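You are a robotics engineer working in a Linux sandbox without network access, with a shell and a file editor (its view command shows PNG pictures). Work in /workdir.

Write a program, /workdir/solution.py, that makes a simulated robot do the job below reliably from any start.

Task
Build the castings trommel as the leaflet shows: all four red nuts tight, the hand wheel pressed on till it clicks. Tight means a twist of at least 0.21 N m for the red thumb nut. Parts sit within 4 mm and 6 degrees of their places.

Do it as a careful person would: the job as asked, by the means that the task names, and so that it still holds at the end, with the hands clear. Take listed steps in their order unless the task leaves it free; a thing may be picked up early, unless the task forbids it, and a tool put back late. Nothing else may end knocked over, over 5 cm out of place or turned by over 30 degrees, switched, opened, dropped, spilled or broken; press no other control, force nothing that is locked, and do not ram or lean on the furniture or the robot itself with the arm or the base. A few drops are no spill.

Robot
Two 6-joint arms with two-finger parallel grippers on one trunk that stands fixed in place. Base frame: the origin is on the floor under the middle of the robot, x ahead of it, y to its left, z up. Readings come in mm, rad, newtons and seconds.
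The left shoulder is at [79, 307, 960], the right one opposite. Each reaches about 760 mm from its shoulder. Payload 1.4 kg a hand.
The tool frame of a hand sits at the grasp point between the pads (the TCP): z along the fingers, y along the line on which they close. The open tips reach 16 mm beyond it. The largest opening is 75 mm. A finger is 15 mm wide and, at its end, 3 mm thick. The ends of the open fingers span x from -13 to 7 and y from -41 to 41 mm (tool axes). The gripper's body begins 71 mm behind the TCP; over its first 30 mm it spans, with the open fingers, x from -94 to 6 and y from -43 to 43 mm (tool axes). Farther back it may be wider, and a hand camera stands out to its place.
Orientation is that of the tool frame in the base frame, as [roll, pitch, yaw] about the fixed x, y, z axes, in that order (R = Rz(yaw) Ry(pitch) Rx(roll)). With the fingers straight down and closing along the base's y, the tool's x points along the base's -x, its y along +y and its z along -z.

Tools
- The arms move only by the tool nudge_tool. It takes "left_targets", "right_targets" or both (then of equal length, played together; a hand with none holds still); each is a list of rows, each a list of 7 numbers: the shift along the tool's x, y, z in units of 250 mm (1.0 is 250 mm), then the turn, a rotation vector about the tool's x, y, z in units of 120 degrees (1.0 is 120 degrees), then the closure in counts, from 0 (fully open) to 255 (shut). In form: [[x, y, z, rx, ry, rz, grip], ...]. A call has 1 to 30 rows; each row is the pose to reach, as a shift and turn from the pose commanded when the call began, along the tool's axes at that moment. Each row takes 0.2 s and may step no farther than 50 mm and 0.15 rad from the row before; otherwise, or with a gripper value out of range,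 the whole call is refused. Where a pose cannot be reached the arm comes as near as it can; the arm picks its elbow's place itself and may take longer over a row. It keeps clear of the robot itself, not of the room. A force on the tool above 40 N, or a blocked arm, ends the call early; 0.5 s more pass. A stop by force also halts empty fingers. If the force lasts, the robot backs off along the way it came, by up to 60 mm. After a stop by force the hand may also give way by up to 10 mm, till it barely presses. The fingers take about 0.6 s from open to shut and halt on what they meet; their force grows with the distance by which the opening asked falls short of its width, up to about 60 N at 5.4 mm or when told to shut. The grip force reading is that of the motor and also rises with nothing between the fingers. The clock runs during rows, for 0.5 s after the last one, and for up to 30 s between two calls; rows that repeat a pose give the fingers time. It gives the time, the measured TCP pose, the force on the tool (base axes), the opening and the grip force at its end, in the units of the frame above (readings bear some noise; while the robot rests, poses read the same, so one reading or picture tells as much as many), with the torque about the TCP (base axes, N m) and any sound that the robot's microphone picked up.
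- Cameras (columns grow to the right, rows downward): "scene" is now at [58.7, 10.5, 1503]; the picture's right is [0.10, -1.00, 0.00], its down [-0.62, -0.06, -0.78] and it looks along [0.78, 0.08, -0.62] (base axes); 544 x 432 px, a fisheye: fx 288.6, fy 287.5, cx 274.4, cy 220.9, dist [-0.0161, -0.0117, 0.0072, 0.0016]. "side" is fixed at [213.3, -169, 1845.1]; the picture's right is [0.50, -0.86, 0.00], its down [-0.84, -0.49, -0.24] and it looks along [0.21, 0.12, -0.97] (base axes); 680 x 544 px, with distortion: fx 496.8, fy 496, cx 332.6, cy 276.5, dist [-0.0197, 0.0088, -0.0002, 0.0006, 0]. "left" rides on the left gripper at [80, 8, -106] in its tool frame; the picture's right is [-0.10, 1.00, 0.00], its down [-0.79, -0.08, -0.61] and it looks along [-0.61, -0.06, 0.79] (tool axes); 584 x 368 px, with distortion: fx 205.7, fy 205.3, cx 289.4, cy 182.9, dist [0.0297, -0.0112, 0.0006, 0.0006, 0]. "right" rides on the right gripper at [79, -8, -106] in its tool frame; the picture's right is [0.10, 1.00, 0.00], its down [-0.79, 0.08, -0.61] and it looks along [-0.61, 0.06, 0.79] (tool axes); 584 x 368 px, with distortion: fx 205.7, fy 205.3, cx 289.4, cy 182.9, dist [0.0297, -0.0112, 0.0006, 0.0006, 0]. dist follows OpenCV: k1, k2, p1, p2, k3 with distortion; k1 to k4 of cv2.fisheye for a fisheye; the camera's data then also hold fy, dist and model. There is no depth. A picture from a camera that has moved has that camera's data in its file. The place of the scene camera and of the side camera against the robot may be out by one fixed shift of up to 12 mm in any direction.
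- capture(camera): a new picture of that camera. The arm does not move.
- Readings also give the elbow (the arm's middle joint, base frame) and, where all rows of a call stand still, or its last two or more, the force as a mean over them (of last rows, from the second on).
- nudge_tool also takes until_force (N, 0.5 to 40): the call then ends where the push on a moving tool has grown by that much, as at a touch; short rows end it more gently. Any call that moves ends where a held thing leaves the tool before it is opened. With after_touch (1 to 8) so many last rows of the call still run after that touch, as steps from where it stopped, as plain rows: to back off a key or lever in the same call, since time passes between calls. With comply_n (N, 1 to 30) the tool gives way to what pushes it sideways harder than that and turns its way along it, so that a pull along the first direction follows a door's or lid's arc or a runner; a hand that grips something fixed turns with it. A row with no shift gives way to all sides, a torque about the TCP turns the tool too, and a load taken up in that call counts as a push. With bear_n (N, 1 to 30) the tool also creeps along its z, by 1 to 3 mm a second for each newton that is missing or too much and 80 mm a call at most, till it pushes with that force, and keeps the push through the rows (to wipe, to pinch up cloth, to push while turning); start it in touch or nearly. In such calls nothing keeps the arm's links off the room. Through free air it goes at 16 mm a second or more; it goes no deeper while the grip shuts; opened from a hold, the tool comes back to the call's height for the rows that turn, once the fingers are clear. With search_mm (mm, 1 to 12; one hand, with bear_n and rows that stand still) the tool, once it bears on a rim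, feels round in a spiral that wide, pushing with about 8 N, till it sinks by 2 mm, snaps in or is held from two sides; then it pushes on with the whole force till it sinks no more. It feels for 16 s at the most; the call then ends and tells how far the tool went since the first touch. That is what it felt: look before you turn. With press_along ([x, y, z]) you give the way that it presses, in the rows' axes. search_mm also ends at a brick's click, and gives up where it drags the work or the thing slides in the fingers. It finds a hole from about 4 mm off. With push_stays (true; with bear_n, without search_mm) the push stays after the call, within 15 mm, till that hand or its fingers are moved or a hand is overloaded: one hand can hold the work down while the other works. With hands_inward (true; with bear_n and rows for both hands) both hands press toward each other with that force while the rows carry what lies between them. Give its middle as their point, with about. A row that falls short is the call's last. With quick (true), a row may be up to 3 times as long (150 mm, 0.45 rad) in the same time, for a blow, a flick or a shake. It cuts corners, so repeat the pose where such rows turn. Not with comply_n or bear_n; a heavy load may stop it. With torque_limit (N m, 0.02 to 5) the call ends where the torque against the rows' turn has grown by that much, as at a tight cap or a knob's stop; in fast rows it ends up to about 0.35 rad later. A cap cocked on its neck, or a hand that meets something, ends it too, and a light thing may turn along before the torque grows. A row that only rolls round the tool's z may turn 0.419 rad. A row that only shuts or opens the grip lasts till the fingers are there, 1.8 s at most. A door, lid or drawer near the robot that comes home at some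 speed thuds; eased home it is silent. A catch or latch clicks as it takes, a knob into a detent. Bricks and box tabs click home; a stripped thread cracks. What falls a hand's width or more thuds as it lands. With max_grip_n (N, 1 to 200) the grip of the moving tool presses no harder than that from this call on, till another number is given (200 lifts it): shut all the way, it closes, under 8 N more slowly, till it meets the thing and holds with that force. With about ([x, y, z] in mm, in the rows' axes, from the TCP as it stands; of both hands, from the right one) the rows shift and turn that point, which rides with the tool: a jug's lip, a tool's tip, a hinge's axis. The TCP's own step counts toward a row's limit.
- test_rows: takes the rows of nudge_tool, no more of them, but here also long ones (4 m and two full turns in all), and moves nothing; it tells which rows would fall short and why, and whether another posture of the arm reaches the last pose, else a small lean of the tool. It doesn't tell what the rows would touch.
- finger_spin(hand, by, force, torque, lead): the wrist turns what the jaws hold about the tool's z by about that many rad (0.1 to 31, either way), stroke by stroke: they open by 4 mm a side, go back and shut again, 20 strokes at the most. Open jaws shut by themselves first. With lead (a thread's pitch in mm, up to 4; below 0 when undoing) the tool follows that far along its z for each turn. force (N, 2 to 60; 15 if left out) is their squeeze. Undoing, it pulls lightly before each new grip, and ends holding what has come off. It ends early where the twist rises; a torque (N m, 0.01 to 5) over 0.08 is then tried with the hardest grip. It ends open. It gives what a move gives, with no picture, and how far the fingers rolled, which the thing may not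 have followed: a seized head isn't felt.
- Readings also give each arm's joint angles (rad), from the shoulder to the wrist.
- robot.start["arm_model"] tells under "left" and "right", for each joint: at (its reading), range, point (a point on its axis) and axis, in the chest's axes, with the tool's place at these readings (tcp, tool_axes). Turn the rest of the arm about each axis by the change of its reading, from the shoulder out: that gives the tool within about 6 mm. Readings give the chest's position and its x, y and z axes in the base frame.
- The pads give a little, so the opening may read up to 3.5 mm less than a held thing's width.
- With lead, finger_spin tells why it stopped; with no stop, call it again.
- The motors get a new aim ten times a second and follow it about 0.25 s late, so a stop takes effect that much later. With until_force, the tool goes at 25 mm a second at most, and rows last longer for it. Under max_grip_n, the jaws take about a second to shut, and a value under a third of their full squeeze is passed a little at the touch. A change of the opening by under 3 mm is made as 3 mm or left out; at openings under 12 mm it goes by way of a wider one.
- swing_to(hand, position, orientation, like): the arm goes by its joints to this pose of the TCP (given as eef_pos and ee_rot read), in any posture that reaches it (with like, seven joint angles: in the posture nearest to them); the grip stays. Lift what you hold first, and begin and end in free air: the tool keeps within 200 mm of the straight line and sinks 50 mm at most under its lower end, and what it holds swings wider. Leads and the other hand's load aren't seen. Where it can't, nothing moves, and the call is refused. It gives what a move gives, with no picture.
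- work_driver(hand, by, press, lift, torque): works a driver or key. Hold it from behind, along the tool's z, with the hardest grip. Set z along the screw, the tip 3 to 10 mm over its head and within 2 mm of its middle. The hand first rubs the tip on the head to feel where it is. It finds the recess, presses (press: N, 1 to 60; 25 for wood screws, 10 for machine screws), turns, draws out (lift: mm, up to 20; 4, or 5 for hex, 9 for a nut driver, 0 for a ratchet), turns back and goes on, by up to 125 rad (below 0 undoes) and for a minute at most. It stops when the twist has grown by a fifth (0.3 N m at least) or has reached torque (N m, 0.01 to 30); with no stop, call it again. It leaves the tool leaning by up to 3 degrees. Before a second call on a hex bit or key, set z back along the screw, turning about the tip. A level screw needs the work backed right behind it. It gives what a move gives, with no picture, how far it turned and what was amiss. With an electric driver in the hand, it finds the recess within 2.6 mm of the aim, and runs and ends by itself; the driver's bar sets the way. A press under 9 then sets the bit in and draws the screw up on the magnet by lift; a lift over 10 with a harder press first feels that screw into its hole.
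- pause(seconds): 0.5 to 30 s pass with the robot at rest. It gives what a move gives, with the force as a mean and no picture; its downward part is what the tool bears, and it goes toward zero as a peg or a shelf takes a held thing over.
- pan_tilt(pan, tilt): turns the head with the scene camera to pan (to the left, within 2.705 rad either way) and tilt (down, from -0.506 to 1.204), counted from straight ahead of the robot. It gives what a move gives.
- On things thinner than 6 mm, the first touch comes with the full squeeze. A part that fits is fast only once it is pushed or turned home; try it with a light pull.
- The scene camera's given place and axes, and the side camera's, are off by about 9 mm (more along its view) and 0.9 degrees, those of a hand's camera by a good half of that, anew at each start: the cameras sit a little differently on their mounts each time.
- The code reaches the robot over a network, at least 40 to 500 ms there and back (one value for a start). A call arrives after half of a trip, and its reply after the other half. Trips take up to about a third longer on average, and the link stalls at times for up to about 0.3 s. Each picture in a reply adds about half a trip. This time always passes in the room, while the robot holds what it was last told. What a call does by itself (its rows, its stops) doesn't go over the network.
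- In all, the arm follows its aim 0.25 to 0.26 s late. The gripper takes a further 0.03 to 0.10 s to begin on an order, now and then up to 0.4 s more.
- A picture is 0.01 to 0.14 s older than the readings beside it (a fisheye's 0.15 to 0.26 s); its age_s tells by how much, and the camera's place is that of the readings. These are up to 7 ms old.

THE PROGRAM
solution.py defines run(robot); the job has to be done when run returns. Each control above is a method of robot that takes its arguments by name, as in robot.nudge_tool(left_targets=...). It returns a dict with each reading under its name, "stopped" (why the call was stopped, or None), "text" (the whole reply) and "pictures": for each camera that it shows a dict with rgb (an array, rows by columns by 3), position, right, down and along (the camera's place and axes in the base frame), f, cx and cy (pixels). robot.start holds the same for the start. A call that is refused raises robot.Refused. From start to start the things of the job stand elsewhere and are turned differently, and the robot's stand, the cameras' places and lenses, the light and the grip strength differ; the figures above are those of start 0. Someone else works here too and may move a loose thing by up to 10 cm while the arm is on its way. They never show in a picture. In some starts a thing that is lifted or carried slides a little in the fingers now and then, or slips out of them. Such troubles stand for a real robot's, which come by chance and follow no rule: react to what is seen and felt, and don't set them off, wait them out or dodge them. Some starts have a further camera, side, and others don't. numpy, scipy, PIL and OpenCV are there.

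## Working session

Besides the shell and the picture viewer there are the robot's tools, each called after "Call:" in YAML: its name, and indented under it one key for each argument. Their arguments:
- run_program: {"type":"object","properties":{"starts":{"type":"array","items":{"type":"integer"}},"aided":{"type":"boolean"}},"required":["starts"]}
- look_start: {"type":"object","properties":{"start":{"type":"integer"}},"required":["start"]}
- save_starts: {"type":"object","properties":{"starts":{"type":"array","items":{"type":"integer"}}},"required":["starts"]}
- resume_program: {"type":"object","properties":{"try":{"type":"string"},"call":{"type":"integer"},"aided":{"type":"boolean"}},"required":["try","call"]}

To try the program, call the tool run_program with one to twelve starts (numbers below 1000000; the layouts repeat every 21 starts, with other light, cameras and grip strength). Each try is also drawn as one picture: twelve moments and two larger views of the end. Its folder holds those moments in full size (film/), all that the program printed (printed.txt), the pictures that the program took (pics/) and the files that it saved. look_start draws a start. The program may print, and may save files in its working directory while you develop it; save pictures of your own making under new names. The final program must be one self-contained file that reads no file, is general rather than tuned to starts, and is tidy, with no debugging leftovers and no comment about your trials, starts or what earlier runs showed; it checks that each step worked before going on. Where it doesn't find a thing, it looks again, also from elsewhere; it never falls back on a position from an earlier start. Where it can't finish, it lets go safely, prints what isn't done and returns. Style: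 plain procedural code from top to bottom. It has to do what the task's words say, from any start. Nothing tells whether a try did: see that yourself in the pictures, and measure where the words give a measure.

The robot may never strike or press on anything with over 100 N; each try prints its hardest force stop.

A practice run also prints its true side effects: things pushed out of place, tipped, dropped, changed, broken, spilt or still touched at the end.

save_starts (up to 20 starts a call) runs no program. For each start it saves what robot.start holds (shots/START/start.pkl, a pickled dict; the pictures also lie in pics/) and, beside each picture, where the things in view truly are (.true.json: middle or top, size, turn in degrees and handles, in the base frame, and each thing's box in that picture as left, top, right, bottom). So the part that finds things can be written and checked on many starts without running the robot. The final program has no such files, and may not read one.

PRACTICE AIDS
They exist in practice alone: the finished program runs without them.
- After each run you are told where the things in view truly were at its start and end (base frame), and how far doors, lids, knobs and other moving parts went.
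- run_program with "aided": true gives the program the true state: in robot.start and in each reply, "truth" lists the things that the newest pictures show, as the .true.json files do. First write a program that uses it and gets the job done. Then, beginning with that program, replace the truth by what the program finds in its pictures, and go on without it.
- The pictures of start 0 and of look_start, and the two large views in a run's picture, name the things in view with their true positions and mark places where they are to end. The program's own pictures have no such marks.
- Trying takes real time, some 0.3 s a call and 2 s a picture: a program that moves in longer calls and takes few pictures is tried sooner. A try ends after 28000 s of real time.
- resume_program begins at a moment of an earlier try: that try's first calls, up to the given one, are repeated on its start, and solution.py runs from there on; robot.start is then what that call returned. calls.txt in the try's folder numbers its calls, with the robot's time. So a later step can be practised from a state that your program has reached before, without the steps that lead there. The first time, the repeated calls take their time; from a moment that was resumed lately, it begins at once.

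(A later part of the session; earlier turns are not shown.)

```bash
cd /workdir && cat src/d_arm.py src/e_know.py
```

```text
# ---------------------------------------------------------------- the arms' kinematics

LOWEST = np.array([-2.58, -1.536, 0.035, -1.536, -1.536, -2.059])
HIGHEST = np.array([2.58, 2.059, 3.054, 1.536, 1.536, 2.059])
UPPER_ARM, FOREARM, ELBOW_BEND, WRIST = 264.0, np.hypot(60, 245), np.arctan2(60, 245), 74.0
TCP = np.array([44.1, 0, 166.3])


def links(hand, q):
    """The frames of the six joints and of the tool, as the robot reckons them."""
    q = np.moveaxis(np.asarray(q, float), -1, 0)
    frames = [at(*hand['shoulder']) @ rz(q[0])]
    for step in (at(20) @ ry(q[1]), at(z=UPPER_ARM) @ ry(q[2]), at(-60, 0, 245) @ ry(q[3]), at(z=WRIST) @ rx(q[4]), rz(q[5]),
                 at(*TCP)):
        frames.append(frames[-1] @ step)
    return frames


def plain_pose(hand, q):
    return links(hand, q)[-1]


def plain_joints(hand, T):
    """The joint angles for a tool pose. Beyond the arm's reach the elbow's angle comes out below its range."""
    x, y, z = np.moveaxis(apply(T, -TCP) - hand['shoulder'], -1, 0)
    swing = np.arctan2(y, x)
    M = rz(-swing) @ T
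    pitch = (np.arctan2(M[..., 0, 2], M[..., 2, 2]) + 1) % (2 * PI) - 1
    out, up = np.hypot(x, y) - 20 - WRIST * np.sin(pitch), z - WRIST * np.cos(pitch)
    c = (out ** 2 + up ** 2 - UPPER_ARM ** 2 - FOREARM ** 2) / (2 * UPPER_ARM * FOREARM)
    bend = np.arccos(np.clip(c, -1, 1))
    lean = np.arctan2(out, up) - np.arctan2(FOREARM * np.sin(bend), UPPER_ARM + FOREARM * np.cos(bend))
    elbow = np.where(c > 1, 1 - c, bend + ELBOW_BEND)
    return np.stack([swing, lean, elbow, pitch - lean - elbow, -np.arcsin(np.clip(M[..., 1, 2], -1, 1)),
                     np.arctan2(M[..., 1, 0], M[..., 1, 1])], -1)


def jacobian(hand, q):
    frames = links(hand, q)
    axes = np.array([T[:3, k] for T, k in zip(frames, (2, 1, 1, 1, 0, 2))])
    return np.c_[np.cross(axes, frames[-1][:3, 3] - [T[:3, 3] for T in frames[:6]]), axes].T


# ---------------------------------------------------------------- what is known: one Kalman filter over arms, cameras and things

WORLD = {}
SLACK = spread(0.7, 0.7, 0.7, 0.2, 0.2, 0.2)
ARM_ERRORS = block_diag(spread(8, 8, 6, 0.7, 0.7, 0.7), np.diag((np.array([0.6, 0.6, 0.6, 2.5, 1.8, 1.8, 0.3, 0.3, 0.7, 0.6]) * DEG) ** 2),
                        spread(1, 1, 1, 0.2, 0.2, 0.2), SLACK)
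BOARDS = ('left_board', 'right_board')
LANDMARKS = ('bed', *BOARDS)


def enrol(block, C):
    block['slot'] = len(WORLD['P']) + np.arange(len(C))
    WORLD['P'] = block_diag(WORLD['P'], C)
    WORLD['blocks'].append(block)
    return block


def things_of(*kinds):
    return [thing for kind in kinds for thing in WORLD['things'] if thing['kind'] == kind]


def the(kind):
    return things_of(kind)[0]


def centre_of(thing):
    return apply(thing['T'], thing['shape']['centre'])


def joint_errors(q):
    """How the joints' true angles differ from their readings: six offsets, and four sags under the arm's weight."""
    _, lean, elbow, bend, tip, _ = np.moveaxis(q, -1, 0)
    hand, forearm = np.sin(lean + elbow + bend) * np.cos(tip), np.sin(lean + elbow - ELBOW_BEND)
    M = np.zeros(np.shape(q) + (10,)) + np.eye(6, 10)
    M[..., 1, 6], M[..., 2, 7] = 0.85 * np.sin(lean) + 0.5 * forearm + 0.2 * hand, forearm + 0.4 * hand
    M[..., 3, 8], M[..., 4, 9] = hand, np.cos(lean + elbow + bend) * np.sin(tip)
    return M


def frame_errors(hand):
    e = hand['errors']
    return twist(e[:6], hand['shoulder']), twist(e[16:22] + e[22:], np.zeros(3))


def true_pose(hand, q):
    base, tool = frame_errors(hand)
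    return base @ plain_pose(hand, q + joint_errors(q) @ hand['errors'][6:16]) @ tool


def joints_for(hand, T):
    """The joint readings at which the tool truly has this pose."""
    base, tool = frame_errors(hand)
    q = plain_joints(hand, inv(base) @ T @ inv(tool))
    return q - joint_errors(q - hand['errors'][6:12]) @ hand['errors'][6:16]


def refresh():
    for block in WORLD['blocks']:
        if 'errors' in block:
            block['T'] = true_pose(block, block['q'])
            block['parts'] = [dict(shape=shape, T=block['T'] @ at(0, side * block['width'] / 2), on=block, mask=True, rim=-33)
                              for side, shape in zip((1, -1, 1, -1, 0), FINGERS + FINGER_ROOTS + [PALM])]
        else:
            block['T'] = block['on']['T'] @ block['local'] if block['on'] else block['local']


def sway(block, centre):
    """How a block's pose, as a twist about the centre, depends on all the errors."""
    H, p, axes = np.zeros((6, len(WORLD['P']))), block['T'][:3, 3], np.kron(np.eye(2), block['T'][:3, :3])
    if 'errors' in block:
        joints = jacobian(block, block['q']) @ joint_errors(block['q'])
        H[:, block['slot']] = recentre(p, centre) @ np.c_[recentre(block['shoulder'], p), joints, axes, axes]
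        return H
    if 'slot' in block:
        H[:, block['slot']] = recentre(centre_of(block), centre) @ axes
    return H + sway(block['on'], centre) if block['on'] else H


def doubt(thing, other):
    H = sway(thing, centre_of(thing)) - sway(other, centre_of(thing))
    return H @ WORLD['P'] @ H.T


def learn(H, info, pull, floor=np.zeros((6, 6))):
    """Takes in a measure of H times the errors, given as its information matrix and that times the measure."""
    PH = WORLD['P'] @ H.T
    gain = PH @ inv(np.eye(len(H)) + info @ (H @ PH + floor))
    P = WORLD['P'] - gain @ info @ PH.T
    WORLD['P'] = (P + P.T) / 2
    for block in WORLD['blocks']:
        change = gain[block['slot']] @ pull
        if 'errors' in block:
            block['errors'] = block['errors'] + change
        else:
            block['local'] = block['local'] @ twist(change, block['shape']['centre'])
    refresh()


def restate(block, H, C):
    """From now on the block's errors are H times the errors so far, and more of covariance C."""
    P, slot = WORLD['P'], block['slot']
    rows = H @ P
    P[slot], P[:, slot] = rows, rows.T
    P[np.ix_(slot, slot)] = rows @ H.T + C


def suppose(thing, T, C, beside, on=None, kept=np.eye(6)):
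    """Takes the thing to be at T, within C (in the base's axes) of its place beside a block, and to ride on a hand or the bed."""
    centre = apply(T, thing['shape']['centre'])
    H, back = sway(beside, centre) - (sway(on, centre) if on else 0), np.kron(np.eye(2), T[:3, :3].T)
    restate(thing, back @ kept @ H, back @ C @ back.T)
    thing.update(local=inv(on['T']) @ T if on else T, on=on, hand=on if on and 'errors' in on else None, found=True)
    refresh()


def loosen(thing, C):
    suppose(thing, thing['T'], C, thing, thing['on'])


def note_readings(reply):
    for hand in WORLD['hands']:
        name, s = hand['name'], -hand['side']
        j = reply[name + '_joint angles']
        q = np.array([s * j[0], j[1], j[3], j[4], s * (j[5] - PI / 2), s * j[6]])
        read, T = pose(Rotation.from_euler('xyz', reply[name + '_ee_rot']).as_matrix(), reply[name + '_eef_pos']), plain_pose(hand, q)
        J = jacobian(hand, q)
        q = q + J.T @ np.linalg.solve(J @ J.T + np.diag([400, 400, 400, 1.5, 1.5, 1.5]) ** 2, twist_of(read @ inv(T), T[:3, 3]))
        kept = np.r_[np.ones(22), np.full(6, np.exp(-0.02 - norm(q - hand['q']) / 0.7))]
        H = np.zeros((28, len(WORLD['P'])))
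        H[:, hand['slot']] = np.diag(kept)
        restate(hand, H, ARM_ERRORS * (1 - kept ** 2))
        hand.update(q=q, errors=hand['errors'] * kept, width=reply[name + '_width'], torque=np.array(reply[name + '_ft_torque']))
    refresh()


def add_camera(name, local, C, hand=None):
    return enrol(dict(name=name, local=local, T=local, on=hand, hand=hand, shape=dict(centre=np.zeros(3))), C)


def add_hands(start):
    for name, side, mount in (('left', 1, (-0.4966, -0.5472, 1.601)), ('right', -1, (-0.534, -0.484, 1.4153))):
        hand = enrol(dict(name=name, side=side, shoulder=np.array([60, 300 * side, 960.0]), q=np.zeros(6), errors=np.zeros(28),
                          opening=75.0, holds=None, looks=0), ARM_ERRORS)
        hand['camera'] = add_camera(name, pose(rotv(mount), (79.5, 7.8 * side, -106.4)), spread(4, 4, 4.5, 0.35, 0.35, 0.35), hand)
        WORLD['hands'].append(hand)
    note_readings(start)
    for hand in WORLD['hands']:
        hand['aim'] = plain_pose(hand, hand['q'])


def add_thing(kind):
    thing = enrol(dict(kind=kind, shape=SHAPES[kind], local=np.eye(4), T=np.eye(4), on=None, hand=None, found=False), np.eye(6))
    WORLD['things'].append(thing)
    return thing


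def known():
    return [thing for thing in WORLD['things'] if thing['found']]


def scene_of(camera):
    return known() + [part for hand in WORLD['hands'] for part in hand['parts'] if camera['hand']]


def measure(view, group, least=0.4, loose=np.zeros((6, 6)), rough=1.0):
    """Matches a rigid group of things to the view and, if they fit well enough, learns from it. Returns the fit."""
    camera, centre = view['camera'], centre_of(group[0])
    view['T'] = camera['T']
    H = sway(group[0], centre) - sway(camera, centre)
    sight, size = centre - camera['T'][:3, 3], group[0]['shape']['radius']
    blur = rough * (0.15 + 0.2 * norm(sight) / view['focal'][0])
    floor = block_diag(np.eye(3) + np.outer(sight, sight) * (0.6 / size) ** 2, np.eye(3) / size ** 2) * blur ** 2
    fit = match(view, group, scene_of(camera), centre, 1.5 * H @ WORLD['P'] @ H.T + floor + loose, most=max(400 // len(group), 120))
    fit['good'] = fit['score'] > least
    if fit['good']:
        if loose.any():
            loosen(group[0], loose)
        learn(H, fit['info'], fit['pull'], floor)
        view['T'] = camera['T']
    return fit
```

```bash
cd /workdir && cat src/f_find.py
```

```text
# ---------------------------------------------------------------- finding a thing anywhere on the table

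HUES = ('grey', 'wood', 'beech', 'yellow', 'orange', 'red', 'green', 'blue')
RANDOM = np.random.default_rng(0)
GROUND = dict(T=np.eye(4), on=None)


def table_front():
    return the('table')['T'][0, 3]


def ground_under(points):
    height = np.full(np.shape(points)[:-1], TABLE)
    for thing in things_of(*LANDMARKS):
        if thing['found']:
            half, top = ((152, 92), 14) if thing['kind'] == 'bed' else ((142, 170), BOARD)
            height[(np.abs(apply(inv(thing['T']), points)[..., :2]) < half).all(-1)] = TABLE + top
    return height


def hue_of(chroma):
    misses = []
    for name in HUES:
        c = np.float32(PAINTS[name][1:])
        share = np.clip(chroma @ c / (c @ c), *((0.8, 1.3) if name in ('wood', 'beech') else (0.6, 2)))
        misses.append(norm(chroma - share[..., None] * c))
    return np.argmin(misses, 0).astype(np.uint8)


def blot(view, mask, things):
    for thing in things:
        points = apply(thing['T'], thing['shape']['corners'])
        if apply(inv(view['T']), points)[:, 2].min() > 5:
            cv2.fillConvexPoly(mask, cv2.convexHull(pixels(view, points).clip(-3000, 3000).astype(np.int32)), 0)
    return mask


def keep_view(view):
    """Keeps the view for later searches, with the hue of each pixel and the pixels that the hand leaves free."""
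    camera, tone = view['camera'], tones(view['rgb'])
    view.update(T=camera['T'], slopes={}, from_bed=inv(the('bed')['T']) @ camera['T'])
    view['free'] = blot(view, np.ones(tone.shape[:2], np.uint8), [t for t in scene_of(camera) if t.get('mask')])
    view['free'][230:] *= not camera['hand']
    spots = np.mgrid[250:600:8, -450:600:8, TABLE + 5:TABLE + 6].reshape(3, -1).T
    uv = pixels(view, spots)
    u, v = uv[in_picture(view, uv)].astype(int).T
    chroma = tone[v, u, 1:][view['free'][v, u] > 0]
    chroma, white = np.r_[chroma, chroma - PAINTS['wood'][1:]], np.array([0.08, 0.13])
    for width in (0.06, 0.04, 0.02):
        weight = np.exp(-0.5 * (norm(chroma - white) / width) ** 2)
        white = (weight @ chroma + white) / (weight.sum() + 1)
    view['hue'] = hue_of(tone[..., 1:] - np.float32(white))
    WORLD['views'] = WORLD['views'][:1] + WORLD['views'][1:][-9:] + [view]


def clues(view):
    """Maps of where the view is unexplained, dark or rich in edges, and of the edges' directions at three blurs."""
    tone = cv2.GaussianBlur(tones(view['rgb']), (0, 0), 0.7)
    du, dv = cv2.Sobel(tone, -1, 1, 0), cv2.Sobel(tone, -1, 0, 1)
    grain = np.stack([(du * du - dv * dv).sum(-1), 2 * (du * dv).sum(-1)], -1) / ((du * du + dv * dv).sum(-1)[..., None] + 0.55 ** 2)
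    lines = np.zeros_like(grain)
    for thing in things_of('table', *LANDMARKS):
        if thing['found']:
            edge = outline(view, thing, [thing], 3000)
            for uv, (a, b) in zip(edge['uv'], edge['normal']):
                ends = np.rint([uv + (4 * b, -4 * a), uv - (4 * b, -4 * a)]).astype(int).tolist()
                cv2.line(lines, *ends, (a * a - b * b, 2 * a * b), 6)
    grain *= 1 - 0.95 * np.clip((unit(grain) * lines).sum(-1, keepdims=True), 0, 1) ** 2
    free = cv2.erode(blot(view, view['free'].copy(), [t for t in known() if t['kind'] == 'leaflet']), np.ones((9, 9), np.uint8))
    free = blot(view, free, [t for t in known() if t['kind'] not in LANDMARKS + ('table',)])
    free = cv2.erode(free, np.ones((3, 3), np.uint8), borderValue=0).astype(np.float32)
    around = cv2.GaussianBlur(tone[..., 0] * free, (0, 0), 25) / (cv2.GaussianBlur(free, (0, 0), 25) + 1e-6)
    grains = [cv2.GaussianBlur(grain * free[..., None], (0, 0), blur) for blur in (1.8, 1.2, 0.6)]
    return dict(view=view, free=free, dark=np.clip((around - tone[..., 0]) * 2, 0, 1),
                grains=[1.3 * g / (norm(g)[..., None] + 0.6) for g in grains],
                busy=np.clip(7 * cv2.GaussianBlur(norm(grain) ** 2 * free, (0, 0), 2.5 if view['fisheye'] else 4), 0, 1))


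def likeness(clue, paint):
    hue, hues = hue_of(np.float32(paint[1:])), clue['view']['hue']
    like = (hues == hue).astype(np.float32)
    if paint[0] < -1:
        like = np.maximum(0.4 * like * clue['busy'], clue['dark'] * (hues <= 1))
    elif hue == 0:
        like = like * np.sqrt(clue['busy']) * (1 - clue['dark']) if paint[0] > 0 else (like + np.float32(0.8) * (hues == 1)) * clue['busy']
    return cv2.GaussianBlur(like, (0, 0), 1.2)


def pattern(shape, rest):
    """The thing as it rests on the ground about its middle, with edge and face points that mostly show from above."""
    rng = np.random.default_rng(0)
    T = at(*-apply(rest, shape['centre'])[:2], -apply(rest, shape['points'])[:, 2].min()) @ rest
    thing, shown, spots = dict(shape=shape, T=T), np.zeros(len(shape['points'])), []
    points = apply(T, shape['points'])
    for eye in apply(rz(np.arange(6) * PI / 3 + 0.3), (500, 0, 800)):
        to_eye = apply(inv(T), eye) - shape['points']
        on = np.flatnonzero(shape['sharp'] | ((to_eye * shape['n1']).sum(1) * (to_eye * shape['n2']).sum(1) < 0))
        shown[on] += cast([thing], eye, unit(points[on] - eye))[0] > norm(points[on] - eye) - 0.8
        rays = unit(centre_of(thing) + rng.uniform(-1, 1, (300, 3)) * shape['radius'] - eye)
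        depth, owner, paint = cast([thing], eye, rays)
        spots.append(np.c_[eye + depth[:, None] * rays, paint][owner == 0])
    shown *= 1 + (np.abs(points[:, :2]).max(1) > 140)
    some, spots = rng.choice(len(points), 90, replace=False, p=shown ** 2 / (shown ** 2).sum()), rng.permutation(np.concatenate(spots))[:45]
    paints, which = np.unique(spots[:, 3:], axis=0, return_inverse=True)
    return dict(T=T, foot=rng.permutation(points[points[:, 2] < 1.5])[:30], points=points[some],
                ahead=apply(T, shape['points'] + shape['along'])[some], spots=spots[:, :3], paints=paints, which=which.ravel())


def rested(tries, foot):
    """The poses of a thing with this foot at each x, y and yaw: level, or leaning on the edge of a board."""
    T = at(*tries[:, :2].T, TABLE) @ rz(tries[:, 2])
    T[:, 2, 3] = ground_under(T[:, :3, 3])
    for board in things_of(*BOARDS):
        if board['found'] and norm(foot).max() < 140:
            middle, points = apply(inv(board['T']), T[:, :3, 3]), apply(inv(board['T']) @ T, foot)
            axis = (np.abs(middle[:, :2]) - (142, 170)).argmax(1)
            out = np.eye(3)[axis] * np.sign(middle)
            far = (points * out[:, None]).sum(-1).max(1)
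            leans = (T[:, 2, 3] == TABLE) & (np.abs(points[..., :2]) < (141, 169)).all(-1).any(1)
            slope = leans * BOARD / np.maximum(far - np.where(axis, 170, 142), 20)
            T[:, :3, :3] = Rotation.from_rotvec(np.cross(Z, out @ board['T'][:3, :3].T) * slope[:, None]).as_matrix() @ T[:, :3, :3]
            T[:, 2, 3] += slope * (far - (middle * out).sum(1))
    return T


def rate(poses, form, maps, level, edges, spots):
    """How well the colours and edges in all the views bear out each pose."""
    sums = np.zeros((4, len(poses)))
    for clue, likes in maps:
        view = clue['view']
        size = view['focal'][0] / norm(poses[:, :3, 3] - view['T'][:3, 3])
        seen = np.flatnonzero(in_picture(view, pixels(view, poses[:, :3, 3]), -10) & (view['fisheye'] | (size > 0.33)))
        for k in np.array_split(seen, len(seen) // 1000 + 1)[:len(seen)]:
            uv, weight = pixels(view, apply(poses[k], form['spots'][:spots])), np.minimum(size[k], 1)
            free = sample(clue['free'], uv)
            like = sum(sample(image, uv) * (form['which'][:spots] == n) for n, image in enumerate(likes))
            sums[:2, k] += weight * [(like * free).mean(1), free.mean(1)]
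            if edges:
                uv = pixels(view, apply(poses[k], form['points'][:edges]))
                a, b = np.moveaxis(pixels(view, apply(poses[k], form['ahead'][:edges])) - uv, -1, 0)
                grain, free = sample(clue['grains'][level], uv), sample(clue['free'], uv)
                agree = (grain[..., 0] * (b * b - a * a) - grain[..., 1] * 2 * a * b) / (a * a + b * b + 1e-3)
                sums[2:, k] += weight * [(agree * free).mean(1), free.mean(1)]
    return sums[0] / (sums[1] + 0.1) * (sums[2] / (sums[3] + 0.1) + 0.1)


def candidates(kind, rest, all_clues, near, within, count=4):
    """The likeliest poses of such a thing, within some x, y and yaw of a place, with their rates."""
    form, period = pattern(SHAPES[kind], rest), PERIODS.get(kind, 2 * PI) if abs(rest[2, 2]) > 0.99 else 2 * PI
    maps, size = [(clue, [likeness(clue, paint) for paint in form['paints']]) for clue in all_clues], SHAPES[kind]['radius']
    tries = near + RANDOM.uniform(-1, 1, (int(within[0] * within[1] / 12) + 300, 3)) * within
    many = min(5000 if kind in ('stand', 'hopper', 'white_pan') else 2000, 3 * len(tries))
    for number, spots, jitter in ((3 * many, 12, 1.5), (many, 24, 4 / size)):
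        colour = rate(rested(tries, form['foot'][:1]), form, maps, 0, 0, spots) ** 4 * (tries[:, 0] > table_front()) + 1e-12
        tries = tries[RANDOM.choice(len(tries), number, p=colour / colour.sum())]
        tries += RANDOM.normal(size=(number, 3)) * [4, 4, jitter * within[2] / PI]
    for level, keep, width in ((0, many // 100 + 10, 1), (0, 16, 0.6), (1, 9, 0.4), (2, 6, 0.2), (2, count, 0)):
        poses = rested(tries, form['foot'])
        score, best = rate(poses, form, maps, level, *((45, 20) if width == 1 else (90, 45))), []
        for _ in range(keep):
            best.append((score.max(), score.argmax()))
            apart = wrap(tries - tries[score.argmax()], np.array([1e5, 1e5, period]))
            score[norm(apart * [1, 1, 0.6 * size]) < 8 + size / 8] -= 1
        tries = tries[[k for _, k in best]]
        tries = np.r_[tries, (tries + RANDOM.normal(size=(35, keep, 3)) * [4, 4, 7 / size] * (1 + size / 150) * width).reshape(-1, 3)]
    return [(score, poses[k] @ form['T']) for score, k in best]


def examine(shape, T, C, views):
    """Refines a pose in the three views that show it best. Returns the pose, its covariance and how well it fits."""
    def worth(view):
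        uv = pixels(view, apply(T, shape['points'][::7]))
        return (sample(view['free'], uv[None])[0] * in_picture(view, uv)).mean() * view['focal'][0] / norm(view['T'][:3, 3] - T[:3, 3])
    scores = []
    for view in sorted(views, key=worth)[:-4:-1]:
        thing = dict(shape=shape, T=T)
        fit = match(view, [thing], known() + [thing], centre_of(thing), C + spread(1, 1, 1, 0.5, 0.5, 0.5), count=2, most=200)
        gain = C @ inv(np.eye(6) + fit['info'] @ (C + spread(1, 1, 1, 1, 1, 1)))
        T, C = twist(gain @ fit['pull'], fit['centre']) @ T, C - gain @ fit['info'] @ C
        scores.append((fit['score'], worth(view) + 1e-6))
    return T, (C + C.T) / 2, np.average([s for s, _ in scores], weights=[w for _, w in scores])


def level_out(thing):
    """A thing that stands about upright on one level stands exactly so."""
    T, points = thing['T'], thing['shape']['points']
    foot = apply(T, points[points[:, 2] < 0.1])
    heights = ground_under(np.concatenate([foot + 4 * way for way in (X, -X, Y, -Y)]))
    if np.ptp(heights) == 0 and T[2, 2] > np.cos(6 * DEG + 2 / thing['shape']['radius']) and abs(T[2, 3] - heights[0]) < 4:
        info = np.diag([0.3, 0.3 * DEG, 0.3 * DEG] ** np.full(3, -2.0))
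        learn(sway(thing, T[:3, 3])[2:5], info, info @ np.r_[heights[0] - T[2, 3], np.cross(T[:3, 2], Z)[:2]], np.zeros((3, 3)))


def overlaps(thing, T):
    others = [other for other in obstacles(thing)[:-1] if other['shape']['radius'] < 150]
    return thing['shape']['radius'] < 150 and (gaps(apply(T, skin_of(thing)), 0.0, others) < -0.5).mean() > 0.08


def hub_first(T, views):
    """A lying drum looks nearly the same either way round. Returns the pose with its blue hub at the end where that shows."""
    poses, hub, votes = [T, T @ at(z=180) @ rx(PI)], RANDOM.uniform((-7, -7, 182), (7, 7, 191), (60, 3)), [0, 0]
    for view in views:
        for k in (0, 1):
            points, eye = apply(poses[k], hub), view['T'][:3, 3]
            uv, instead = pixels(view, points), cast([dict(the('drum'), T=poses[1 - k])], eye, unit(points - eye))[2]
            u, v = uv[in_picture(view, uv) & (norm(instead - PAINTS['blue']) > 0.01)].round().astype(int).T
            votes[k] += (view['hue'][v, u] == HUES.index('blue')).sum()
    note('hub', votes=np.array(votes))
    return poses[np.argmax(votes)]


def fits_of(thing, rest, all_clues, near, within, least):
    """The likely (fit, pose, covariance) about a place for the thing resting in this way, as far as they could fit better than least."""
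    shape, found, fits = thing['shape'], candidates(thing['kind'], rest, all_clues, near, within), []
    C = spread(2.5, 2.5, 2, 4, 4, 4) if shape['radius'] < 150 else spread(4, 4, 0.1, 0.05, 0.05, 2)
    for score, T in found:
        if score > 0.6 * found[0][0] and score > 2.5 * least ** 2 and not overlaps(thing, T):
            T, left, fit = examine(shape, T, C, [clue['view'] for clue in all_clues])
            fits.append((np.sqrt(score) * fit, T, left + C / 4))
            thing['results'].append((np.sqrt(score) * fit, score, fit, rest[2, 2], T))
    return fits


def redness(nut, T, all_clues):
    """From 0 to 1, how well the red in the views has the extent that a nut at this pose would give it."""
    points = apply(T, nut['shape']['centre']) + np.random.default_rng(0).uniform(-19, 19, (1500, 3))
    sums = np.full(2, 1e-6)
    for clue in all_clues:
        view, eye = clue['view'], clue['view']['T'][:3, 3]
        uv = pixels(view, points)
        due = norm(cast([dict(nut, T=T)], eye, unit(points - eye))[2] - PAINTS['red']) < 0.01
        seen = sample(np.float32(view['hue'] == HUES.index('red')), uv[None])[0]
        weight = sample(clue['free'], uv[None])[0] * in_picture(view, uv) * (view['focal'][0] / norm(points - eye)) ** 3
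        sums += [np.minimum(due, seen) @ weight, np.maximum(due, seen) @ weight]
    return sums[0] / sums[1]


def find(thing, all_clues, near, within, least=0.16):
    """Searches the views for the thing, upright first and then lying. Tells whether it was found."""
    kind, shape, views = thing['kind'], thing['shape'], [clue['view'] for clue in all_clues]
    thing['found'], best, rests = False, (least, None, None), [np.eye(4)] + OTHER_RESTS.get(kind, [])
    thing['results'] = []
    for rest in rests + rests[:1]:
        if best[0] < 0.21:
            handicap = 0.04 * (best[1] is not None and best[1][2, 2] > 0.9 > rest[2, 2])
            fits = [(fit - handicap, T, C) for fit, T, C in fits_of(thing, rest, all_clues, near, within, best[0])]
            best = max([best] + fits, key=lambda option: option[0])
    if best[1] is not None and kind in ('nut', 'wheel'):
        # These look much the same however they lie, so all the ways are compared.
        near, within = apply(best[1], shape['centre']) * [1, 1, 0], (shape['radius'] / 2, shape['radius'] / 2, PI)
        fits = [fit for rest in rests for fit in fits_of(thing, rest, all_clues, near, within, 0.7 * best[0])]
        thing['red'] = [(f[0], redness(thing, f[1], all_clues), f[1][:3, 2]) for f in [best] + fits]
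        best = max([best] + fits, key=lambda option: option[0] * (redness(thing, option[1], all_clues) ** 3 if kind == 'nut' else 1))
    for view in views:
        view['slopes'] = {}
    if best[1] is not None:
        suppose(thing, hub_first(best[1], views) if kind == 'drum' and best[1][2, 2] < 0.5 else best[1], best[2], GROUND)
        if kind not in LANDMARKS + ('leaflet', 'roller'):
            level_out(thing)
        for clue in all_clues:
            blot(clue['view'], clue['free'], [thing] * (kind not in LANDMARKS))
    return thing['found']


def find_table(view):
    """The table's front edge is the strongest step from dark to bright along the rows ahead of the robot."""
    spots = np.mgrid[140:400:2, -400:500:20, TABLE:TABLE + 1][..., 0].transpose(1, 2, 0)
    rows = tones(sample(view['rgb'], pixels(view, spots)))[..., 0]
    suppose(the('table'), at(spots[2 + np.median(rows[4:] - rows[:-4], 1).argmax(), 0, 0], 0, TABLE), spread(25, 0.1, 0.1, 0.01, 0.01, 3), GROUND)


def fit_at(thing, T):
    """How well the kept views bear out that the thing is about here."""
    found, thing['found'] = thing['found'], False
    fit = examine(thing['shape'], T, spread(3, 3, 0.5, 0.1, 0.1, 2), WORLD['views'])[2]
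    thing['found'] = found
    return fit


def tell_ends_apart():
    """The bed's outline is the same either way round. Takes it to lie the way that its ribs and rods fit."""
    bed = the('bed')
    fits = [fit_at(bed, bed['T'] @ rz(turn)) for turn in (0, PI)]
    note('ends', fits=100 * np.array(fits))
    if fits[1] > fits[0]:
        suppose(bed, bed['T'] @ rz(PI), spread(3, 3, 0.1, 0.05, 0.05, 2), bed)


def find_boards(all_clues):
    for board, side in zip(things_of(*BOARDS), (1, -1)):
        if not board['found']:
            find(board, all_clues, (table_front() + 220, the('bed')['T'][1, 3] + 320 * side, -PI / 2), (100, 180, 0.12), 0.07)
```

```bash
cd /workdir && cat src/g_move.py
```

```text
# ---------------------------------------------------------------- keeping clear

FINGER_BALLS = np.array([(x, r, z, r) for z, x0, r, n in ((14.5, -8, 1.5, 3), (9, -12, 1.8, 4), (3, -16, 2.2, 4), (-4, -21, 2.6, 4),
                                                         (-12, -28, 3.3, 5), (-21, -37, 4.7, 5), (-32, -50, 7, 5), (-44, -70, 10, 5))
                         for x in np.linspace(x0 + r, 7.5 - r, n)] + [(x, 12, -60, 14) for x in np.linspace(-86, -4, 5)])
HAND_BALLS = np.array([(x, y, -80, 19) for x in np.linspace(-84, -9, 4) for y in (-28, 0, 28)]
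                      + [(-44, 0, -120, 35), (-44, 0, -165, 35), (15, 0, -117, 14), (38, 0, -117, 14), (60, 0, -117, 15), (87, 0, -116, 23)])
LINK_BALLS = [(4, (-65, 0, 0), 40), (3, (-45, 0, 35), 40), (3, (0, 0, 0), 48), (2, (-60, 0, 180), 38), (2, (-60, 0, 110), 38),
              (2, (-20, 0, 20), 65), (1, (0, 0, 170), 42), (1, (0, 0, 90), 42), (1, (0, 0, 0), 62)]
RADII = np.r_[FINGER_BALLS[:, 3], FINGER_BALLS[:, 3], HAND_BALLS[:, 3], [r for _, _, r in LINK_BALLS]]
ROOM = dict(T=np.eye(4), shape=make_shape([('grey', box(-120, 180, -435, 435, 796, 868)), ('grey', box(-90, 45, -80, 80, 0, 1500)),
                                           ('grey', rod(76, 860, 965, at(60, 300))), ('grey', rod(76, 860, 965, at(60, -300))),
                                           ('grey', box(0, 1200, 800, 900, 0, 1500)), ('grey', box(0, 1200, -900, -720, 0, 1500))], 500))


def gaps(points, radii, things, far=40.0):
    """For each ball its distance from the nearest of the things, up to far."""
    flat, radii = points.reshape(-1, 3).astype(np.float32), np.broadcast_to(radii, points.shape[:-1]).ravel()
    gap, low, high = np.full(len(flat), far), flat.min(0, initial=1e4), flat.max(0, initial=-1e4)
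    for thing in things:
        shape, centre, r = thing['shape'], centre_of(thing), radii + thing.get('berth', 0)
        if norm(np.clip(centre, low, high) - centre) < shape['radius'] + far + 65:
            local = apply(inv(thing['T']).astype(np.float32), flat)
            x, y, z = (np.abs(local - np.float32(shape['centre'])) - np.float32(shape['half'])).T
            near = np.flatnonzero(np.maximum(np.maximum(x, y), z) - r < gap)
            for k in np.array_split(near, len(near) // 4000 + 1)[:len(near)]:
                d = np.maximum.reduceat(local[k] @ np.float32(shape['planes'][:, :3].T) - np.float32(shape['walls']), shape['first'], 1)
                gap[k] = np.minimum(gap[k], np.maximum(d[:, 0::2], -d[:, 1::2]).min(1) - r[k])
    return gap.reshape(points.shape[:-1])


def balls_of(hand, q, opening):
    """The centres of balls that fill the fingers, the hand and the arm, for each row of joint angles."""
    base, tool = frame_errors(hand)
    frames = links(hand, q + joint_errors(q) @ hand['errors'][6:16])
    T, finger = base @ frames[-1] @ tool, FINGER_BALLS[:, :3] + np.multiply.outer(opening, Y)[..., None, :] / 2
    arm = np.stack([apply(base @ frames[k], p) for k, p, _ in LINK_BALLS], 1)
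    return np.concatenate([apply(T, finger), apply(T, finger * [1, -1, 1]), apply(T, HAND_BALLS[:, :3]), arm], 1)


def obstacles(*but):
    return [thing for thing in known() if not thing['hand'] and not any(thing is other for other in but)] + [ROOM]


def is_tall(thing):
    return thing['kind'] in ('drum', 'hopper') and not thing['on'] and thing['T'][2, 2] > 0.9


def skin_of(thing):
    points = thing['shape']['points']
    return points[::len(points) // 150 + 1]


def clearance(hand, q, opening, things, carried=None, alone=False):
    """For each row of joint angles, how far the arm and what it carries stay from things, itself and the other arm."""
    balls = balls_of(hand, q, opening)
    gap, big = gaps(balls[:, :-3], RADII[:-3], things).min(1), np.r_[1, 41, np.flatnonzero(RADII > 9)]
    pairs = [(big[:-9], balls[:, -3:], RADII[-3:])]
    if not alone:
        other = other_hand(hand)
        pairs.append((big, balls_of(other, other['q'][None], other['width'])[:, big], RADII[big]))
    for mine, theirs, radii in pairs:
        gap = np.minimum(gap, (norm(balls[:, mine, None] - theirs[:, None]) - RADII[mine, None] - radii).min((1, 2)))
    if carried:
        skin = apply(true_pose(hand, q) @ carried['local'], skin_of(carried))
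        gap = np.minimum(gap, gaps(skin, 0.0, things).min(1))
        gap = np.minimum(gap, (norm(skin[:, ::5, None] - balls[:, None, -6:]) - RADII[-6:]).min((1, 2)))
    return gap


def other_hand(hand):
    return WORLD['hands'][hand is WORLD['hands'][0]]


def joint_room(q):
    """How far the joints are from their limits, and the elbow from being straight."""
    return np.minimum(np.minimum(q - LOWEST, HIGHEST - q).min(-1), 0.5 * (q[..., 2] - ELBOW_BEND - 0.25))


# ---------------------------------------------------------------- moving

SHUT = 0.0
PARKED = np.array([0.35, -0.3, 1.5, 1.2, 0, 0])
BACKLASH = np.array([5, 9, 9, 8, 5, 5]) / 1000
STIFFNESS = np.array([80, 80, 80, 10, 10, 10]) * 1000.0
DRUM_WEIGHT = 1.5


def call(name, **arguments):
    reply = getattr(WORLD['robot'], name)(**arguments)
    if 't' in reply:
        note_readings(reply)
    WORLD['clicks'] += any(line.startswith('heard') and ('click' in line or 'snap' in line) for line in reply['text'].split('\n'))
    return reply


def play(moves, **options):
    """Plays (hand, poses, openings) together, one row for each pose. Tells whether all the rows ran."""
    count = max(len(poses) for _, poses, _ in moves)
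    for first in range(0, count, 30):
        targets = {}
        for hand, poses, openings in moves:
            k = np.arange(first, min(first + 30, count)).clip(0, len(poses) - 1)
            steps, openings = inv(hand['aim']) @ np.asarray(poses)[k], np.broadcast_to(openings, len(poses))[k]
            turns = Rotation.from_matrix(steps[:, :3, :3]).as_rotvec() / (120 * DEG)
            targets[hand['name'] + '_targets'] = np.c_[steps[:, :3, 3] / 250, turns, np.clip(255 - 3.4 * openings, 0, 255)].tolist()
            hand.update(aim=poses[k[-1]], opening=openings[-1])
        reply = call('nudge_tool', **targets, **options)
        if reply['stopped'] or 'out of reach' in reply['text']:
            for hand, _, _ in moves:
                hand['aim'] = plain_pose(hand, hand['q'])
            return False
    return True


def rows_to(start, poses, stride=45.0, turn=0.14):
    """The poses, with more put between them where they lie over a stride or a turn apart."""
    rows = []
    for A, B in zip([start] + list(poses), poses):
        d = twist_of(B @ inv(A), A[:3, 3])
        count = int(max(norm(d[:3]) / stride, norm(d[3:]) / turn)) + 1
        rows += [between(A, B, (k + 1) / count) for k in range(count)]
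    return rows


def aimed(hand, q):
    """The joint angles to command for these: within their limits, and bearing the drum's weight if the hand holds it."""
    thing = hand['holds']
    if thing and thing['kind'] == 'drum':
        heights = apply(plain_pose(hand, q[..., None, :] + np.eye(7, 6) / 1000) @ thing['local'], thing['shape']['centre'])[..., 2]
        q = q + DRUM_WEIGHT * 1000 * (heights[..., :6] - heights[..., 6:]) / STIFFNESS
    return np.clip(q, LOWEST + [0, 0, 0.3, 0, 0, 0], HIGHEST)


def follow(hand, q, opening=None, stride=45.0):
    rows = rows_to(hand['aim'], plain_pose(hand, aimed(hand, q)), stride)
    done, thing = play([(hand, rows, hand['opening'] if opening is None else opening)]), hand['holds']
    if thing and not done:
        set_fingers(hand, SHUT)
    if thing and hand['width'] < min(0.5 * hand['grip'], 4):
        suppose(thing, thing['T'], spread(20, 20, 20, 20, 20, 20), GROUND)
        thing['found'], hand['holds'] = False, None
        raise RuntimeError('the ' + thing['kind'] + ' slipped out of the fingers')
    return done


def together(hands, goals, stride=0.03):
    """Takes the aims of the arms evenly to these joint angles."""
    ends = np.array([(plain_joints(hand, hand['aim']), aimed(hand, q)) for hand, q in zip(hands, goals)])
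    count = int(np.abs(np.diff(ends, axis=1)).max() / stride) + 2
    return play([(hand, rows_to(hand['aim'], plain_pose(hand, np.linspace(*pair, count + 1)[1:])), hand['opening'])
                 for hand, pair in zip(hands, ends)])


def ease(hands):
    """Lets the arms stop pressing."""
    for _ in range(3):
        if max(np.abs((plain_joints(hand, hand['aim']) - aimed(hand, hand['q'])) / BACKLASH).max() for hand in hands) > 3:
            together(hands, [hand['q'] for hand in hands], 0.05)


def set_fingers(hand, opening, **options):
    play([(hand, [hand['aim']] * 2, opening)], **options)


def spaced(hand, corners, stride, eased=False):
    """Joint angles along a broken line, about a stride apart for the hand."""
    dense = np.concatenate([np.linspace(a, b, 12) for a, b in zip(corners, corners[1:])])
    poses = plain_pose(hand, dense)
    turns = norm(np.diff(poses[:, :3, :3], axis=0).reshape(-1, 9)) / 2 ** 0.5
    way = np.r_[0, np.cumsum(np.maximum(norm(np.diff(poses[:, :3, 3], axis=0)), 320 * turns) + 1e-6)]
    steps = np.ones(int(way[-1] / stride) + 1)
    marks = np.cumsum(np.r_[0.35, 0.7, steps[2:], 0.65, 0.3, 0.1] if eased else np.r_[0, steps])
    return np.stack([np.interp(marks / marks[-1] * way[-1], way, column) for column in dense.T], 1)


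def detours(hand, ends):
    """Pairs of joint angles by which to go between these ends: none, then lifted ever higher and drawn in, then by chance."""
    lift, draw, tools = np.array([0, -1, 0, 1, 0, 0]) / 430, np.array([0, -0.5, 1, -0.5, 0, 0]), true_pose(hand, ends)
    rises = np.maximum(np.subtract.outer((0, 860, 920, 980, 1050, 1130), tools[:, 2, 3]), 25)[..., None]
    lifted = np.stack([joints_for(hand, shifted(tools, rises * Z)), ends + rises * lift, ends + rises * lift + 0.5 * draw], 1)
    rises, draws = np.moveaxis(RANDOM.uniform((0, -0.3), (340, 1), (50, 2, 1, 2)), -1, 0)
    chance = ends + rises * lift + draws * draw + RANDOM.normal(size=(50, 2, 6)) * 0.15
    pairs = np.r_[[ends], lifted.reshape(-1, 2, 6), chance[plain_pose(hand, chance)[..., 2, 3].max(1).argsort()]]
    return np.clip(pairs, LOWEST + [0.02, 0.02, 0.5, 0.02, 0.02, 0.02], HIGHEST - 0.02)


def route(hand, goal, opening):
    """Rows of joint angles along a clear way to the goal, closer together where the way is narrow or the load heavy."""
    things, best = [dict(thing, berth=10 * is_tall(thing)) for thing in obstacles()[:-1]] + [ROOM], (-np.inf, None)
    for pair in detours(hand, np.array([hand['q'], goal])):
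        corners = np.r_[[hand['q']], pair, [goal]]
        q = spaced(hand, corners, 16)
        gap, count = clearance(hand, q, opening, things, hand['holds']), np.arange(len(q))
        due = np.minimum(np.minimum(gap[0] + 3 * count, gap[-1] + 3 * count[::-1]) - 1, 24)
        if gap.min() > min(gap[0], gap[-1], 8) - 2:
            heights = plain_pose(hand, corners)[:, 2, 3]
            best = max(best, ((gap - due).min() - (heights.max() - max(*heights[::3], 1050)).clip(0) / 30, corners), key=lambda option: option[0])
        if best[0] > -1:
            break
    if best[1] is None:
        raise RuntimeError('no clear way for the ' + hand['name'] + ' arm')
    note('route', short=best[0], top=true_pose(hand, best[1])[:, 2, 3].max()) if hand['holds'] or best[0] < -1 else 0
    return spaced(hand, best[1], 42 if best[0] > -1 and hand['holds'] is not the('drum') else 22, eased=True)


def travel(hand, goal, opening=None):
    """Takes the arm to these joint angles along a clear way."""
    opening = hand['opening'] if opening is None else opening
    for _ in range(3):
        if follow(hand, np.r_[route(hand, goal, max(opening, hand['width'] * bool(hand['holds']))), [goal]], opening):
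            return
    raise RuntimeError('the ' + hand['name'] + ' arm was stopped on its way')


def parking(hand):
    return PARKED * [hand['side'], 1, 1, 1, 1, 1]


def is_parked(hand):
    return np.abs(hand['q'] - parking(hand)).max() < 0.1


def park(hand):
    if not is_parked(hand):
        travel(hand, parking(hand))


def shifted(T, by):
    return at(*np.moveaxis(by, -1, 0)) @ T


def approach(hand, T, back, short=0.0, stride=9.0, force=None):
    """Brings the tool in a straight line, against back and as long as that, to T, each joint coming from one side so that its lag is known.
    Where it is to stop short of T, in free air, it learns from that how far the tool hangs off its aim."""
    count = int(norm(back) / stride) + 2
    left = np.r_[1, 1, np.linspace(1, 0, count + 1)[:-1], 0.5 / count, 0.15 / count, 0]
    line = joints_for(hand, shifted(T, np.outer(left + short / norm(back), back)))
    lag = BACKLASH * np.sign(joints_for(hand, T) - joints_for(hand, shifted(T, 4 * unit(back))) + 1e-9)
    q = line + np.outer(np.r_[-1.5, -1.5, 0.5, np.ones(len(line) - 3)], lag)
    if force is not None:
        q = np.r_[q, q[-1] + np.outer([0.3, 0.7, 1], force @ jacobian(hand, q[-1])[:3] / STIFFNESS)]
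    done = follow(hand, q, stride=20)
    if done and short:
        miss = plain_pose(hand, hand['q']) @ inv(plain_pose(hand, line[-1]))
        note('hang', by=(miss @ hand['aim'] - hand['aim'])[:3, 3], turn=norm(logr(miss)) / DEG)
        hand['aim'] = miss @ hand['aim'] if norm(logr(miss)) > 2 * DEG else pose(hand['aim'], (miss @ hand['aim'])[:3, 3])
    return done


def leading(hand, poses, force=np.zeros(3)):
    """Joint angles to command, so that the tool goes through the poses against the joints' friction and presses with the force."""
    q = joints_for(hand, np.array(poses))
    lag = np.clip(8 * np.diff(q, axis=0, prepend=[hand['q']]), -BACKLASH, BACKLASH)
    return q + lag + np.array([force @ jacobian(hand, row)[:3] for row in q]) / STIFFNESS


def glide(hand, T, stride=10.0, force=np.zeros(3)):
    """Moves the tool in a straight line from where it is to T."""
    return follow(hand, leading(hand, rows_to(hand['T'], [between(hand['T'], T, 0.06), T], stride), force))
```

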